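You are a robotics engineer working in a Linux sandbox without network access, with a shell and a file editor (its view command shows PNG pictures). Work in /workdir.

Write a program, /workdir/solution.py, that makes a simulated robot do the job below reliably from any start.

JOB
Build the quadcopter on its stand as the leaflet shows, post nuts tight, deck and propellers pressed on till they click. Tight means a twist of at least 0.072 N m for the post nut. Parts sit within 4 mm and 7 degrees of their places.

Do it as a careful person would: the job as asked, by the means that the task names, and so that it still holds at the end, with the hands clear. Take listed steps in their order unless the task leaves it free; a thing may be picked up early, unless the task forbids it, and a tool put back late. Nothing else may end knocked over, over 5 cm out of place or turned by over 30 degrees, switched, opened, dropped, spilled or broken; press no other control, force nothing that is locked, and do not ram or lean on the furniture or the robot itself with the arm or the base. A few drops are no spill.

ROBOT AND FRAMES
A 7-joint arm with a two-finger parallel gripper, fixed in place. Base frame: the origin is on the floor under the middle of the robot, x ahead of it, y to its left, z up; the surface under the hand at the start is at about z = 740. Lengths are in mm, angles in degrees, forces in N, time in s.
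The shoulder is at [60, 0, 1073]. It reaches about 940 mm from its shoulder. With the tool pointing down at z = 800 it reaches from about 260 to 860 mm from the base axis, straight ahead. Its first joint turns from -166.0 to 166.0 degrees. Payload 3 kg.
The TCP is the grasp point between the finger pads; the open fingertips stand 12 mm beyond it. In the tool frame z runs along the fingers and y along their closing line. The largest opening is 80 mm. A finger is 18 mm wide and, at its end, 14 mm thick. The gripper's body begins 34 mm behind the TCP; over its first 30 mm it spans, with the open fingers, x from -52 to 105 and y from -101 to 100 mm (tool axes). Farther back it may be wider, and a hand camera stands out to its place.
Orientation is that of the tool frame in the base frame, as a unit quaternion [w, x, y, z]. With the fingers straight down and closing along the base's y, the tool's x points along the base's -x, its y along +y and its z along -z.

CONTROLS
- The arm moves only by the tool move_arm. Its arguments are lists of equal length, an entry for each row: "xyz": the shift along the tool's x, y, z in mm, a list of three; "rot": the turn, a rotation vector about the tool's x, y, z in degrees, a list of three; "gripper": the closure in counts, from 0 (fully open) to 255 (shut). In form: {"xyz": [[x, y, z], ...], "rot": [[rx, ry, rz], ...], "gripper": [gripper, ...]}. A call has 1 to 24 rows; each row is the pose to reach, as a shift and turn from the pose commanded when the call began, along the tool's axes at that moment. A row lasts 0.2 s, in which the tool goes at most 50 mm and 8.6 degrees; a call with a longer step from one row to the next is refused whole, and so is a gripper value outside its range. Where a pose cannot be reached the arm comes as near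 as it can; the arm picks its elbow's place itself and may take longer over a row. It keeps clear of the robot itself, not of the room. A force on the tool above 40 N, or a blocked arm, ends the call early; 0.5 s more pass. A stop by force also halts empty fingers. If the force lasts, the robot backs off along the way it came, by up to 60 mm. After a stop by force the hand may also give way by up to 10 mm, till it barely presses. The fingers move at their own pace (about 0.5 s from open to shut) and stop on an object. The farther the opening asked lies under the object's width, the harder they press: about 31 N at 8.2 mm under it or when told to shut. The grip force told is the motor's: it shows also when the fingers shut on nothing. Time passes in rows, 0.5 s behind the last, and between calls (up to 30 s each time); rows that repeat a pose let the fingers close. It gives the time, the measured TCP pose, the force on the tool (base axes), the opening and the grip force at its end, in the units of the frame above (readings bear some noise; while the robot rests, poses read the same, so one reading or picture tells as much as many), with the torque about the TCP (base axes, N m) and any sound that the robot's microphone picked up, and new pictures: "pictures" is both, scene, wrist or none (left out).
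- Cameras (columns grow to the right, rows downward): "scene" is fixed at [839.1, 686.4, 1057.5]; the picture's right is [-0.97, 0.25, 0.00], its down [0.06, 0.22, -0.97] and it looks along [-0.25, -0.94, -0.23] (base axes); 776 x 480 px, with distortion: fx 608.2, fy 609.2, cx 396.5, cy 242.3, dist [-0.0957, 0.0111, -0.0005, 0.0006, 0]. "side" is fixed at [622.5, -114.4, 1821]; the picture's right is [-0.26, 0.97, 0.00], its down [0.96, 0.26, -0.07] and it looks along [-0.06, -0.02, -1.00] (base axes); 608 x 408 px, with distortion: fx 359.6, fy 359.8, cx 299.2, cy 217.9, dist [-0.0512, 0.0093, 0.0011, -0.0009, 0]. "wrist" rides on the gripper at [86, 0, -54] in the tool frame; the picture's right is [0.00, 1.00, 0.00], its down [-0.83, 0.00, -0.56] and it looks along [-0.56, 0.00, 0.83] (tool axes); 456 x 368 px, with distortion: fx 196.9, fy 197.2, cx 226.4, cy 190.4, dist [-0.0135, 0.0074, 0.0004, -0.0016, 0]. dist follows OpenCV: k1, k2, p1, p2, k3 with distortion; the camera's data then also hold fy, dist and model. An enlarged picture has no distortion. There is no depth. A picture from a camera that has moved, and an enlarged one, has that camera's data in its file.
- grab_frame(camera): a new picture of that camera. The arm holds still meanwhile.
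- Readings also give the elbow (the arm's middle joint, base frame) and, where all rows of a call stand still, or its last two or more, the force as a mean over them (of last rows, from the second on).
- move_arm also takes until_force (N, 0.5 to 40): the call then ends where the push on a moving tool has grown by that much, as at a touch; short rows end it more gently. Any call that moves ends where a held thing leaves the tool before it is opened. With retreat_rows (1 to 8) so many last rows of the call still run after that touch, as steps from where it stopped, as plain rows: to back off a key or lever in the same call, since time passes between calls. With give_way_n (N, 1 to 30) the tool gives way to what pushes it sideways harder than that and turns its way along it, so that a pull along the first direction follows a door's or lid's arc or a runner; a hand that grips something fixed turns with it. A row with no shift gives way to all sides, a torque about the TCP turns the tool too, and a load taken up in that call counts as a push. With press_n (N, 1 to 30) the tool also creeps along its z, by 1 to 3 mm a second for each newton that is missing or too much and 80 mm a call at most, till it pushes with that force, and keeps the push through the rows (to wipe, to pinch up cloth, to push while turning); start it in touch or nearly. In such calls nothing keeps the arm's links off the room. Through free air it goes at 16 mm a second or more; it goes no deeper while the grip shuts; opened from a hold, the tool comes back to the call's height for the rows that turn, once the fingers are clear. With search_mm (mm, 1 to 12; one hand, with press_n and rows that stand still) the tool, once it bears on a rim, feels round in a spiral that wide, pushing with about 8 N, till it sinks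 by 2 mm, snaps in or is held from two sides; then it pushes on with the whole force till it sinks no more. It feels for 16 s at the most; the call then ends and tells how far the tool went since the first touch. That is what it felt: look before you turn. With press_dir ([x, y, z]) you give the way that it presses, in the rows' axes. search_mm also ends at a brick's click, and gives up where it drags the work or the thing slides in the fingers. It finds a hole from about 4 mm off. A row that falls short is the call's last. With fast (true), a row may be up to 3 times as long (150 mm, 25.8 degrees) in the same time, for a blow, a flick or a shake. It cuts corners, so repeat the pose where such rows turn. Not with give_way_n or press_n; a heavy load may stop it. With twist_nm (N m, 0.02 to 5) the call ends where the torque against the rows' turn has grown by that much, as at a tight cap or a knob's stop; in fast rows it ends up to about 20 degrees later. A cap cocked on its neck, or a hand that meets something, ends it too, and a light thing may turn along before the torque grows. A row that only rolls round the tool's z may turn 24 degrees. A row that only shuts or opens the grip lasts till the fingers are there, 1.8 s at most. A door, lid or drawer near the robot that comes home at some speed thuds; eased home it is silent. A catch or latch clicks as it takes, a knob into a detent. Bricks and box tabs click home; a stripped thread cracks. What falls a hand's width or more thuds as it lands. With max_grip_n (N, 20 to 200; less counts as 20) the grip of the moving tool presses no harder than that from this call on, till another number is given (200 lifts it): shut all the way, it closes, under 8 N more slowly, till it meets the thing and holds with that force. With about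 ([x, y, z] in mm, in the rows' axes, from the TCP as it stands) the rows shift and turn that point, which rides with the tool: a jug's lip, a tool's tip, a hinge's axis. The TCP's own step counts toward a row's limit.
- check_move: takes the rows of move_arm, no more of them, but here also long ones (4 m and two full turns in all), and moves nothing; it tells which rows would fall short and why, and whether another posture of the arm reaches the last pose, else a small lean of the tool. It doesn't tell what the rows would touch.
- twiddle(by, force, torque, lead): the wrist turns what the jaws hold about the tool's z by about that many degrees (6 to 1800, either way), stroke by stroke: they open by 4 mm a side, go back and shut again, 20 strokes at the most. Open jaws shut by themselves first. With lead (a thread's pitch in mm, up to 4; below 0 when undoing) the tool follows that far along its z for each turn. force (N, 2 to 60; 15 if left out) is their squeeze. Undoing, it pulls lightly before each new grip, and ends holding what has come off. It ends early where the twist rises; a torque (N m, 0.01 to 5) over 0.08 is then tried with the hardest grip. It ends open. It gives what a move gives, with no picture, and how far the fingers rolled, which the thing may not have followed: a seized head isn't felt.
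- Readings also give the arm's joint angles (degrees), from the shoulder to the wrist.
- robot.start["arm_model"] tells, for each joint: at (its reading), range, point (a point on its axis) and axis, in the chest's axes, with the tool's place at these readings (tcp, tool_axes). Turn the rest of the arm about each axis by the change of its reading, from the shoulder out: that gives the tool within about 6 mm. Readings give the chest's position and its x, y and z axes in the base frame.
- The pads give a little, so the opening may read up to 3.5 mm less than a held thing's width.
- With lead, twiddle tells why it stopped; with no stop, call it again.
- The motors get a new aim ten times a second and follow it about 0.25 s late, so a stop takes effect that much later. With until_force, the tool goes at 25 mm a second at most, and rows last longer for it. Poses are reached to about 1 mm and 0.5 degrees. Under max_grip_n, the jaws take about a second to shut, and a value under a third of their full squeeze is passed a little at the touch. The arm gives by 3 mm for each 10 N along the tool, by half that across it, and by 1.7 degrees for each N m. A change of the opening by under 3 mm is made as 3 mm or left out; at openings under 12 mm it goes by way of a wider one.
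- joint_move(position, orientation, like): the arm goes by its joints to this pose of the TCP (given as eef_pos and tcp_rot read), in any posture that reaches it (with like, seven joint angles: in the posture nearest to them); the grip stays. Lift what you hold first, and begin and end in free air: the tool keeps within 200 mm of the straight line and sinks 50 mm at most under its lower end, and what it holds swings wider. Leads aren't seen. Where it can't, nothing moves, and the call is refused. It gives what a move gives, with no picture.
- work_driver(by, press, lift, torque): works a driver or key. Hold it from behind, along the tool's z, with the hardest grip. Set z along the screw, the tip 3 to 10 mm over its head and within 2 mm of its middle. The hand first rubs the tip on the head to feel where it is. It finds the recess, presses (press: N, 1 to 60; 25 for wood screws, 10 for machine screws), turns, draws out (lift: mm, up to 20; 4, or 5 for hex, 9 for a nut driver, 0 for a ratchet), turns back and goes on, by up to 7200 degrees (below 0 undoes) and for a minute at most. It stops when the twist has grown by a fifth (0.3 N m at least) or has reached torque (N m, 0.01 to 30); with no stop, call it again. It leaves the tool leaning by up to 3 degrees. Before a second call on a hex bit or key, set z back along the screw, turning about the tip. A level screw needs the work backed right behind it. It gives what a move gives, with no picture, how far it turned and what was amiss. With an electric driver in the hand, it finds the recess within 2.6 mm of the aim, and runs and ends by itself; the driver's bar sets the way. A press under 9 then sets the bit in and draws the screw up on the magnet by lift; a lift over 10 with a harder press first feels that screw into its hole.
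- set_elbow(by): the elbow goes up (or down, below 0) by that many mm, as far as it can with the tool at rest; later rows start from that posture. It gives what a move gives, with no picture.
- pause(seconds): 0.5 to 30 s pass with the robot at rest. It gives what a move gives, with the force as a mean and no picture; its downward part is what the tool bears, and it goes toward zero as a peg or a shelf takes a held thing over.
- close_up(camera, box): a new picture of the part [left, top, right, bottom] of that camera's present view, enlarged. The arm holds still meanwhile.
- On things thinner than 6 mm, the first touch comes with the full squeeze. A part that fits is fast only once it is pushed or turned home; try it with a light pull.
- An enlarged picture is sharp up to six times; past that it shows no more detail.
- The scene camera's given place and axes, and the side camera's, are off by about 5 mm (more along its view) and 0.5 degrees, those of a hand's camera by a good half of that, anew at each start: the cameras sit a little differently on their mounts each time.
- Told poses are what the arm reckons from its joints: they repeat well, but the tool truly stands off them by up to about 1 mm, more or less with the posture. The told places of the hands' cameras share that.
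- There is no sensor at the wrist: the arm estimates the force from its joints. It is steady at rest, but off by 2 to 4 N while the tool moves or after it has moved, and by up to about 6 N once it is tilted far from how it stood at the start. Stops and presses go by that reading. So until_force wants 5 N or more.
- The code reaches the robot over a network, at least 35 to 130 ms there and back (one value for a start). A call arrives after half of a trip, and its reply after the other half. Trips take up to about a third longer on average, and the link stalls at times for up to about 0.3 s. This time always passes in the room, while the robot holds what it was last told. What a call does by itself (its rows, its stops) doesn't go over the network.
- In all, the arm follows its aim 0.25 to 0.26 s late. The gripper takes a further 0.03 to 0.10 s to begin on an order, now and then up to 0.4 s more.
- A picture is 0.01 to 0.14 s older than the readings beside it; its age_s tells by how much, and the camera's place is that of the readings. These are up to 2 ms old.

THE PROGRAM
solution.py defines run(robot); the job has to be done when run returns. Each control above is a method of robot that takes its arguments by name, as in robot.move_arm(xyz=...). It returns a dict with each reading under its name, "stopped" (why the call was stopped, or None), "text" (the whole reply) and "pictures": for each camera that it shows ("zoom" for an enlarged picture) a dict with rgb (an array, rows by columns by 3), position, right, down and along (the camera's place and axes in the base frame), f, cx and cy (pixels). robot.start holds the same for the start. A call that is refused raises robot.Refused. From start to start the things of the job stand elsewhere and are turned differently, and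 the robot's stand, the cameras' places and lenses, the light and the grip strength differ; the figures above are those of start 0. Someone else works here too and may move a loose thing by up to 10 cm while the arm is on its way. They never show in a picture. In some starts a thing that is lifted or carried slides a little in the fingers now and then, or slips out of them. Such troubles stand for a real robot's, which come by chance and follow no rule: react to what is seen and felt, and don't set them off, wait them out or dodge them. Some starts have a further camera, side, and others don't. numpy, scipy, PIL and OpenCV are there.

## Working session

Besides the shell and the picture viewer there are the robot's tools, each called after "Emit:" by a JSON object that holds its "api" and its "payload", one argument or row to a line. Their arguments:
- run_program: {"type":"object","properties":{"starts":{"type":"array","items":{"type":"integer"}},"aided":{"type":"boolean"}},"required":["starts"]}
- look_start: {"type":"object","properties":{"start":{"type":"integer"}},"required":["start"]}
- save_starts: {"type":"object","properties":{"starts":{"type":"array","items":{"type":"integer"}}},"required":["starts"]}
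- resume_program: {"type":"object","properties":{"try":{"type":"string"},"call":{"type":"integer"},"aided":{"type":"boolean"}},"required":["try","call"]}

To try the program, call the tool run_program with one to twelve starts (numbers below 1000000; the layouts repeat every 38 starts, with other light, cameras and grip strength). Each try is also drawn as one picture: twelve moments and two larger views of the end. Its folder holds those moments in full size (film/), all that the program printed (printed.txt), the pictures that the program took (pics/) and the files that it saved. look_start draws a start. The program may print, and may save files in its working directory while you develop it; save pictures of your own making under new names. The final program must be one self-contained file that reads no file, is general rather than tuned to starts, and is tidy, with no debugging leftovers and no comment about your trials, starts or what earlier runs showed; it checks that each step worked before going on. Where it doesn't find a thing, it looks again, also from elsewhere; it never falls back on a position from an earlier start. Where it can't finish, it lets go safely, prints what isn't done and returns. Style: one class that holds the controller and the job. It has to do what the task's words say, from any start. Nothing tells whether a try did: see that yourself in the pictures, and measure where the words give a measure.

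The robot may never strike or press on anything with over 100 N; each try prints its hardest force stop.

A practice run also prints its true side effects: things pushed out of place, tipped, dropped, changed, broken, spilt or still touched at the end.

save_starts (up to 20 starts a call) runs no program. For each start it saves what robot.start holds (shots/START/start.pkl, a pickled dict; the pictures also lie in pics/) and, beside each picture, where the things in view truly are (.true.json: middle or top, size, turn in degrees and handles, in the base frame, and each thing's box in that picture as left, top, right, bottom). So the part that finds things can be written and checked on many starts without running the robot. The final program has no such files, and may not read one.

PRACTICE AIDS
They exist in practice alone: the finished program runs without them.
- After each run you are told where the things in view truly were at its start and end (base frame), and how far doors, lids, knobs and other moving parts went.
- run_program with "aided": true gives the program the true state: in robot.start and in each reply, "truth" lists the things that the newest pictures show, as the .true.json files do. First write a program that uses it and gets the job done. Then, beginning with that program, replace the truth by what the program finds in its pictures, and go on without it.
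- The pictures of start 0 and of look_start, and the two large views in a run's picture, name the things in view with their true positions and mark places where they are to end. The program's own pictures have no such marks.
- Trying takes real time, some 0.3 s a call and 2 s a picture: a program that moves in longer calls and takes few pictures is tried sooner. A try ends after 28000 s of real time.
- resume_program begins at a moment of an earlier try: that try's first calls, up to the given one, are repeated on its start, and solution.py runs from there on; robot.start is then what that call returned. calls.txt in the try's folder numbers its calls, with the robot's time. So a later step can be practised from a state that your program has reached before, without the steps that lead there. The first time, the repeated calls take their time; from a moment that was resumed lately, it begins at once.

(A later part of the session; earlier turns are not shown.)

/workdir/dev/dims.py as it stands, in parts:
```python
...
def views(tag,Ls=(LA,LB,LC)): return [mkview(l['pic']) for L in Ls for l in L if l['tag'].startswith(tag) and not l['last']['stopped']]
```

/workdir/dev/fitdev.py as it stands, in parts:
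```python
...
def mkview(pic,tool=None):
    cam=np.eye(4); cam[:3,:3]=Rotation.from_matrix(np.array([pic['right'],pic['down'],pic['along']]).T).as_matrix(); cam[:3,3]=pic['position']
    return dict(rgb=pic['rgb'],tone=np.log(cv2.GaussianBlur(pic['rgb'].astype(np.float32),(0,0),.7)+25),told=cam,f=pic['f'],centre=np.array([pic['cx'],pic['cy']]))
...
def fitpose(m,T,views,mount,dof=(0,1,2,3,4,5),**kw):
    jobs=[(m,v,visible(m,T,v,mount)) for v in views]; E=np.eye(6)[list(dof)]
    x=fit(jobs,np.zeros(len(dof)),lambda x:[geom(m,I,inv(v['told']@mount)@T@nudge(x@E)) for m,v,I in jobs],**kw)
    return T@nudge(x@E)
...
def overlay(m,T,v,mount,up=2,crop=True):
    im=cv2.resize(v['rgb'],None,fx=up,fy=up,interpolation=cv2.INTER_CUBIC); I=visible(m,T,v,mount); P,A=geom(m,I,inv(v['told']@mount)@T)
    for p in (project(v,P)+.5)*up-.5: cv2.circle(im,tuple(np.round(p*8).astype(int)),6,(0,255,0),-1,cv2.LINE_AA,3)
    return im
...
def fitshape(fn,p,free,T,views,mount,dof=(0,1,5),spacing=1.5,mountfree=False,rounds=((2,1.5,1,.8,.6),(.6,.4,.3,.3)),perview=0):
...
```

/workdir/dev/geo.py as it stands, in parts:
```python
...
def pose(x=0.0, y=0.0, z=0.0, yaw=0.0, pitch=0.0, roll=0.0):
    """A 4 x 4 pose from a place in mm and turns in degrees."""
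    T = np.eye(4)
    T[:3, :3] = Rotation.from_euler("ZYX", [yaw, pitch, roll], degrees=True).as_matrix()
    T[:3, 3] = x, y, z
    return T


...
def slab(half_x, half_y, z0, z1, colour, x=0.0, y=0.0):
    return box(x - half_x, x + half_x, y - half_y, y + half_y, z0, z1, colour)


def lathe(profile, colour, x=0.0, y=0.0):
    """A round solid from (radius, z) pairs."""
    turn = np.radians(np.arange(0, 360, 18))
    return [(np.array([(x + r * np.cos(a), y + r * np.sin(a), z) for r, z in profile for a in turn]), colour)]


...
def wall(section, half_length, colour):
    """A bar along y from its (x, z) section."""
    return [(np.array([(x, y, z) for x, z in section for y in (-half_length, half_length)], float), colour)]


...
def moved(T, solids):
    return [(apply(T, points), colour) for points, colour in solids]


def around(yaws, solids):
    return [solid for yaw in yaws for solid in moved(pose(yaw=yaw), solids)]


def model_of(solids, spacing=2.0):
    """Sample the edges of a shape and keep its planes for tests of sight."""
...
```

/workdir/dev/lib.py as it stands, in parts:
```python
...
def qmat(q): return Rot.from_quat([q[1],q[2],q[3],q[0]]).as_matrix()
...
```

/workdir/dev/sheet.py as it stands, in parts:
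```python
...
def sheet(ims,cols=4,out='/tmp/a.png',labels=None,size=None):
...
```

View /tmp/a.png

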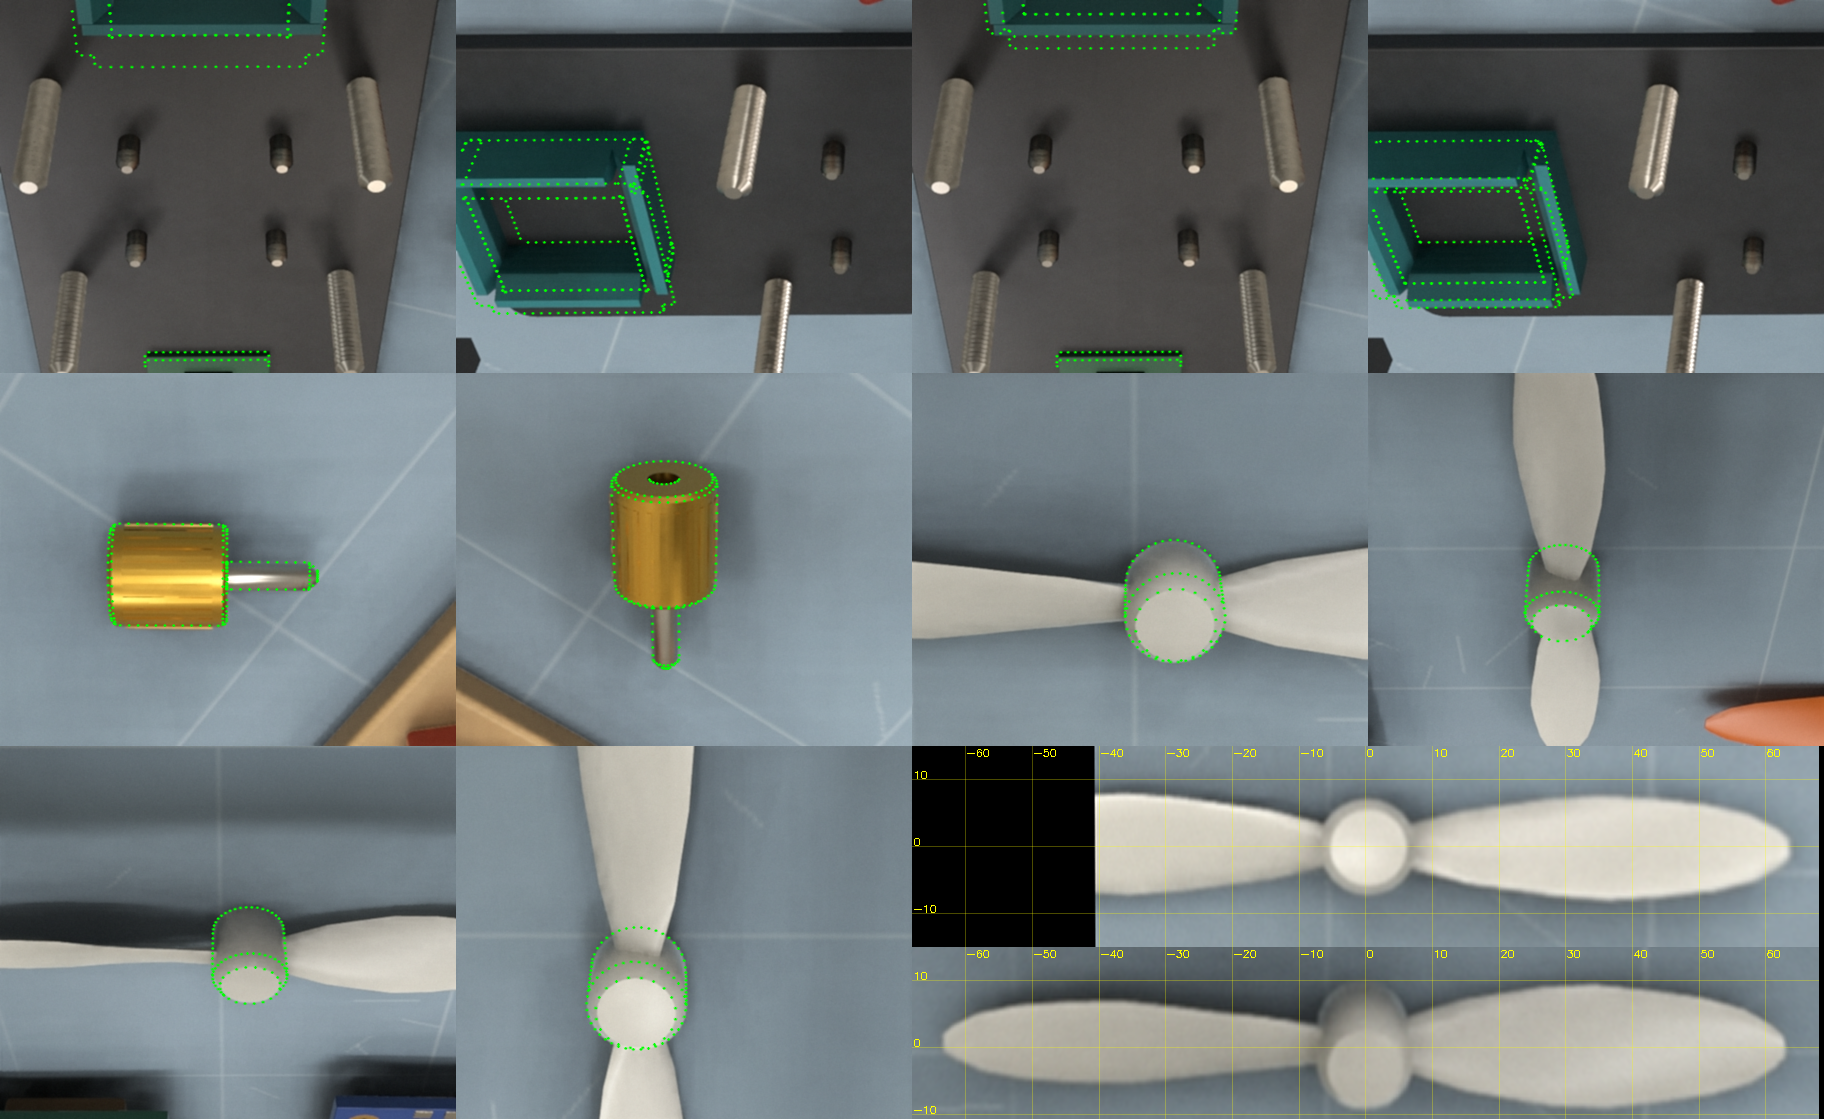

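```bash
cd /workdir; cat > /tmp/t.py <<'EOF'
import sys,warnings; sys.path.insert(0,'/workdir/dev'); warnings.simplefilter('ignore')
from dims import *
T,mount,p=pickle.load(open('dev/c7c.pkl','rb'))
ims=[]
def do(fn,p,T,tag,dof=(0,1,2,5),fixed='',show=(0,-1),V=None,first=(1,1,.5),rounds=((1.5,1,1),(1,.8,.6),(.5,.3,.25))):
    V=V or views(tag); m=model_of(fn(**p),1.5)
    if dof: T=fitpose(m,T,V,mount,dof,reaches=first)
    p,T,_=fitshape(fn,p,' '.join(k for k in p if k not in fixed.split()),T,V,mount,dof=dof,perview=3 if dof else 0,rounds=rounds)
    m=model_of(fn(**p),1.2); ims.extend(overlay(m,T,V[i],mount,1) for i in show); return T
def pocket(px,pg,top,fl,ri,th,hl,hl2,tt):
    g=lambda hl:wall([(pg,2.4),(pg+th,2.4),(pg+th,top-ri),(pg,top-ri)],hl,'teal')+wall([(pg,top-ri),(pg+th,top-ri),(pg+tt+fl,top),(pg+fl,top)],hl,'teal')
    return slab(100,100,0,2.4,'k')+moved(pose(x=px),around((0,180),g(hl))+around((90,270),g(hl2)))
do(pocket,dict(px=47,pg=10.2,top=10.5,fl=1.5,ri=2.5,th=2.5,hl=12.7,hl2=10.2,tt=2),pose(356.06,478.71,739.85,21.1),'plate',dof=(),show=(-2,-7,6,-4),rounds=((1,.8,.6),(.5,.3,.25)))
def blade(z,s0,s1,s2,s3,w0,w1,w2,w3,w4,w5):
    R=[6.5,20,35,48,57,63.3]; W=[w0,w1,w2,w3,w4,w5]; S=np.interp(R,[6.5,20,35,63],[s0,s1,s2,s3]); s=[]
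    for i in range(5):
        s+=[(np.array([(R[k],e*W[k],z+e*W[k]*S[k]+d) for k in(i,i+1) for e in(-1,1) for d in(-.4,.4)]),'white')]
    return lathe([(7,0),(7,11),(5.7,13.4)],'white')+around((0,180),s)
for sg in (1,-1):
    do(blade,dict(z=6.5,s0=.5*sg,s1=.45*sg,s2=.3*sg,s3=.2*sg,w0=2.8,w1=5.7,w2=7.4,w3=6.5,w4=4.4,w5=1),pose(433.4,111.25,739.7,90),'prop',dof=(0,1,5),show=(0,-2))
# fingers
F=[l for l in LC if l['tag']=='fing']
from lib import qmat
for l in F[:1]:
    Tt=np.eye(4); Tt[:3,:3]=qmat(l['last']['tcp_rot']); Tt[:3,3]=l['last']['eef_pos']; print(np.round(inv(Tt)@mkview(l['pic'])['told'],3))
for k in (2,4,6):
    l=F[k]; w=l['last']['gripper_width']/2; Tt=np.eye(4); Tt[:3,:3]=qmat(l['last']['tcp_rot']); Tt[:3,3]=l['last']['eef_pos']
    def pad(hx,z0,z1,y0,y1,y2): return around((0,180),box(-hx,hx,w+y0,w+y1,z0,z1,'k')+box(-hx,hx,w+y1,w+y2,z0,z1,'k'))
    do(pad,dict(hx=9,z0=-6,z1=12,y0=0,y1=9,y2=14),Tt,'',dof=(),show=(0,),V=[mkview(l['pic'])],rounds=((.3,),),fixed='hx z0 z1 y0 y1')
sheet(ims,4)
EOF
time python3 /tmp/t.py
```

```text
inl 0.63 rms 0.109 n 5137
pocket {'px': 46.84, 'pg': 9.73, 'top': 10.58, 'fl': 2.02, 'ri': 3.0, 'th': 2.52, 'hl': 13.33, 'hl2': 10.53, 'tt': 1.94} [356.06, 478.71, 739.85, 21.1, 0.0, 0.0] 
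inl 0.82 rms 0.073 n 3258
blade {'z': 5.81, 's0': -0.41, 's1': -0.57, 's2': -0.42, 's3': -0.16, 'w0': 3.52, 'w1': 6.17, 'w2': 7.79, 'w3': 6.95, 'w4': 5.39, 'w5': 2.03} [433.43, 111.23, 739.7, 89.71, 0.0, 0.0] 
inl 0.82 rms 0.073 n 3258
blade {'z': 5.8, 's0': -0.41, 's1': -0.57, 's2': -0.42, 's3': -0.16, 'w0': 3.52, 'w1': 6.17, 'w2': 7.79, 'w3': 6.95, 'w4': 5.39, 'w5': 2.03} [433.43, 111.23, 739.7, 89.71, 0.0, 0.0] 
[[-2.0000e-03 -8.2700e-01 -5.6200e-01  8.5807e+01]
 [ 1.0000e+00 -3.0000e-03  1.0000e-03  4.7200e-01]
 [-2.0000e-03 -5.6200e-01  8.2700e-01 -5.3828e+01]
 [ 0.0000e+00  0.0000e+00  0.0000e+00  1.0000e+00]]
inl 0.28 rms 0.134 n 294
pad {'y2': 13.7} [450.1, 100.0, 900.0, -179.89, -0.11, 180.0] 
inl 0.3 rms 0.063 n 295
pad {'y2': 14.0} [450.1, 100.0, 900.0, -179.89, -0.11, 180.0] 
inl 0.11 rms 0.071 n 254
pad {'y2': 13.96} [450.1, 100.0, 900.0, -179.89, -0.11, 180.0] 
real	0m1.621s
user	0m2.592s
sys	0m0.068s
```

View /tmp/a.png

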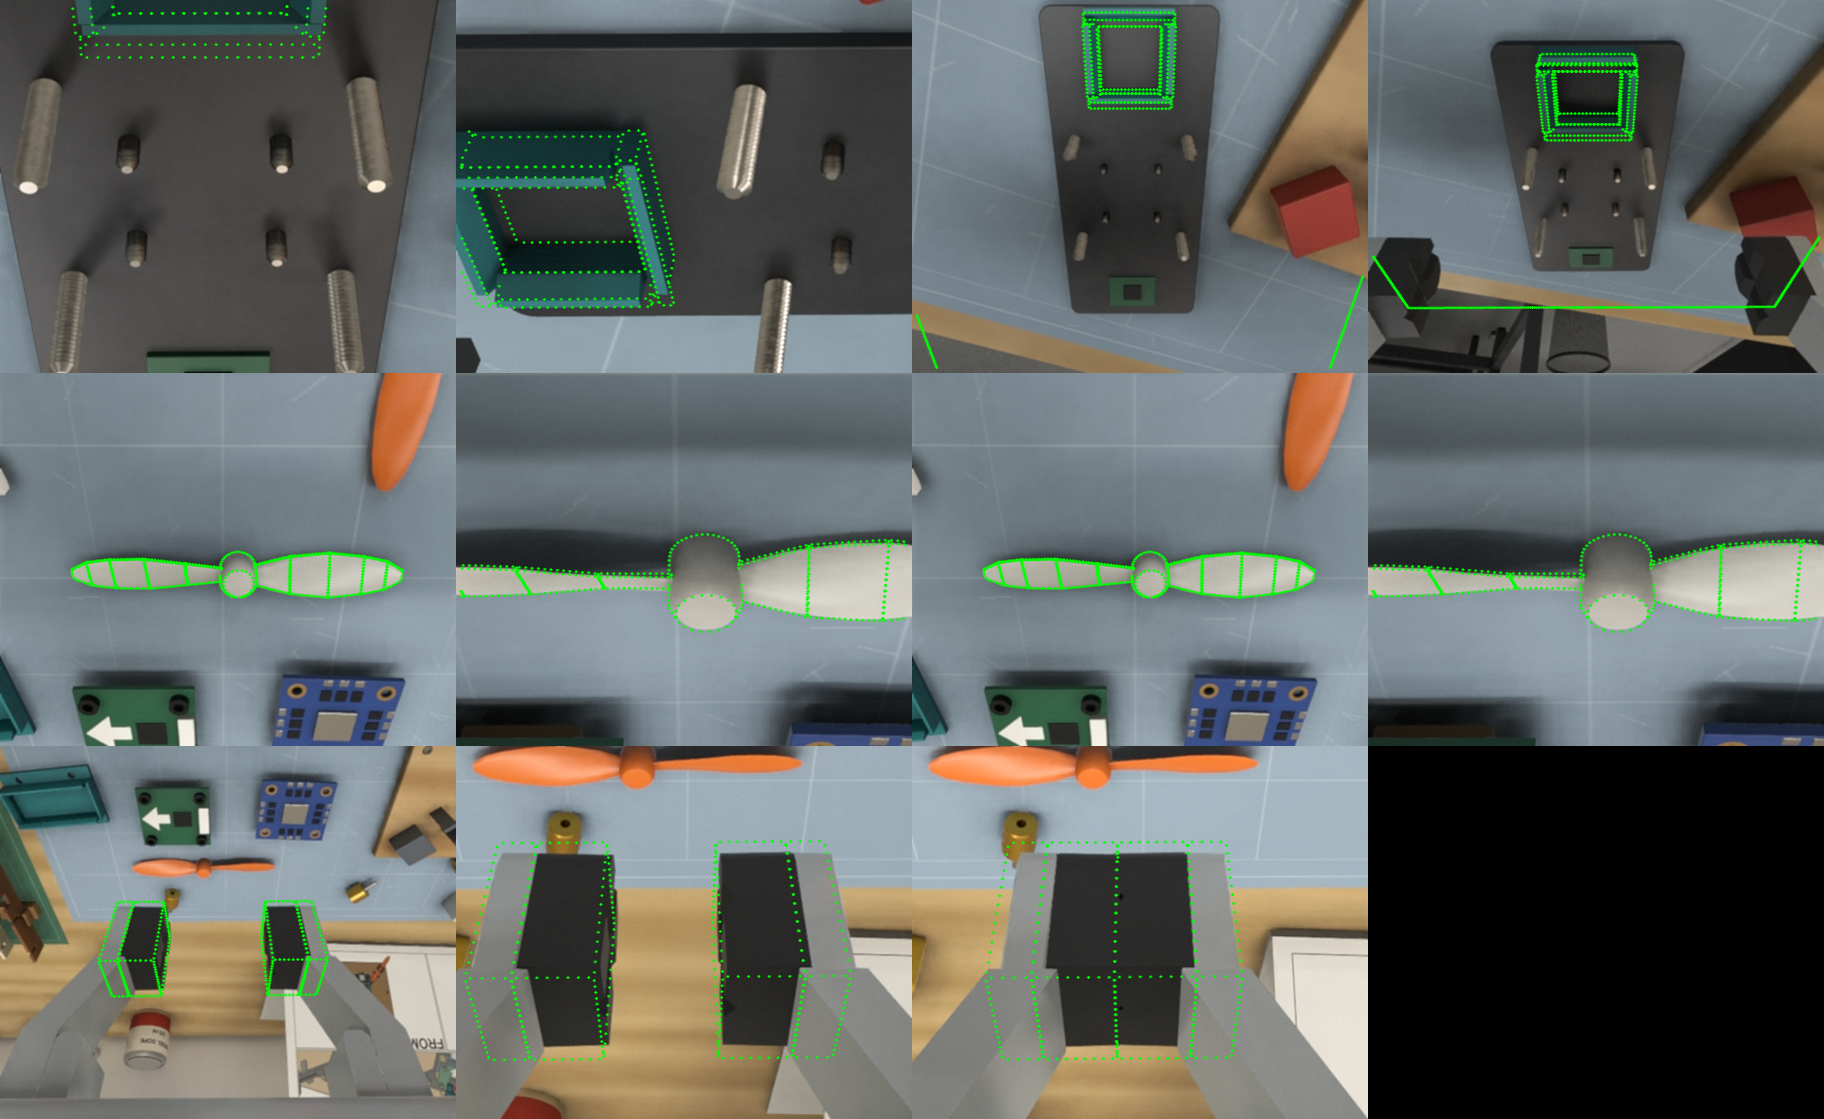

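```bash
cd /workdir; cat > /tmp/t.py <<'EOF'
import sys,warnings; sys.path.insert(0,'/workdir/dev'); warnings.simplefilter('ignore')
from dims import *
T,mount,p=pickle.load(open('dev/c7c.pkl','rb'))
def pocket(px,pg,top,fl,ri,th,hl,hl2,tt,top2,pg2):
    g=lambda hl,top,pg:wall([(pg,2.4),(pg+th,2.4),(pg+th,top-ri),(pg,top-ri)],hl,'teal')+wall([(pg,top-ri),(pg+th,top-ri),(pg+tt+fl,top),(pg+fl,top)],hl,'teal')
    return moved(pose(x=px),around((0,180),g(hl,top,pg))+around((90,270),g(hl2,top2,pg2)))
V=views('plate')
for px,top,top2 in [(47,8.5,10.5),(47,9.5,9.5),(48,8.5,10.5),(46,8.5,10.5),(47,7.5,10.5)]:
    p=dict(px=px,pg=10,top=top,fl=2,ri=3,th=2.5,hl=12.5,hl2=10.2,tt=2,top2=top2,pg2=10)
    fitshape(pocket,p,' '.join(p),pose(356.06,478.71,739.85,21.1),V,mount,dof=(),rounds=((1.5,1,.8,.6),(.8,.6),(.5,.3,.25)))
EOF
python3 /tmp/t.py
```

```text
inl 0.7 rms 0.092 n 4101
pocket {'px': 47.89, 'pg': 9.94, 'top': 8.4, 'fl': 1.83, 'ri': 3.31, 'th': 3.38, 'hl': 13.44, 'hl2': 10.0, 'tt': 1.86, 'top2': 10.59, 'pg2': 9.93} [356.06, 478.71, 739.85, 21.1, 0.0, 0.0] 
inl 0.68 rms 0.1 n 3899
pocket {'px': 47.3, 'pg': 10.39, 'top': 8.78, 'fl': 2.02, 'ri': 3.3, 'th': 2.28, 'hl': 13.48, 'hl2': 10.53, 'tt': 1.79, 'top2': 10.64, 'pg2': 9.83} [356.06, 478.71, 739.85, 21.1, 0.0, 0.0] 
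inl 0.72 rms 0.097 n 3705
pocket {'px': 47.96, 'pg': 9.9, 'top': 8.39, 'fl': 1.9, 'ri': 3.33, 'th': 1.51, 'hl': 13.51, 'hl2': 9.87, 'tt': 1.81, 'top2': 10.61, 'pg2': 9.89} [356.06, 478.71, 739.85, 21.1, 0.0, 0.0] 
inl 0.67 rms 0.103 n 3884
pocket {'px': 46.2, 'pg': 10.29, 'top': 8.15, 'fl': 1.77, 'ri': 3.68, 'th': 1.46, 'hl': 13.31, 'hl2': 9.54, 'tt': 1.91, 'top2': 10.68, 'pg2': 9.96} [356.06, 478.71, 739.85, 21.1, 0.0, 0.0] 
inl 0.62 rms 0.099 n 4186
pocket {'px': 47.2, 'pg': 9.9, 'top': 7.3, 'fl': 2.04, 'ri': 3.26, 'th': 2.77, 'hl': 13.45, 'hl2': 10.48, 'tt': 1.8, 'top2': 10.64, 'pg2': 9.81} [356.06, 478.71, 739.85, 21.1, 0.0, 0.0] 
```

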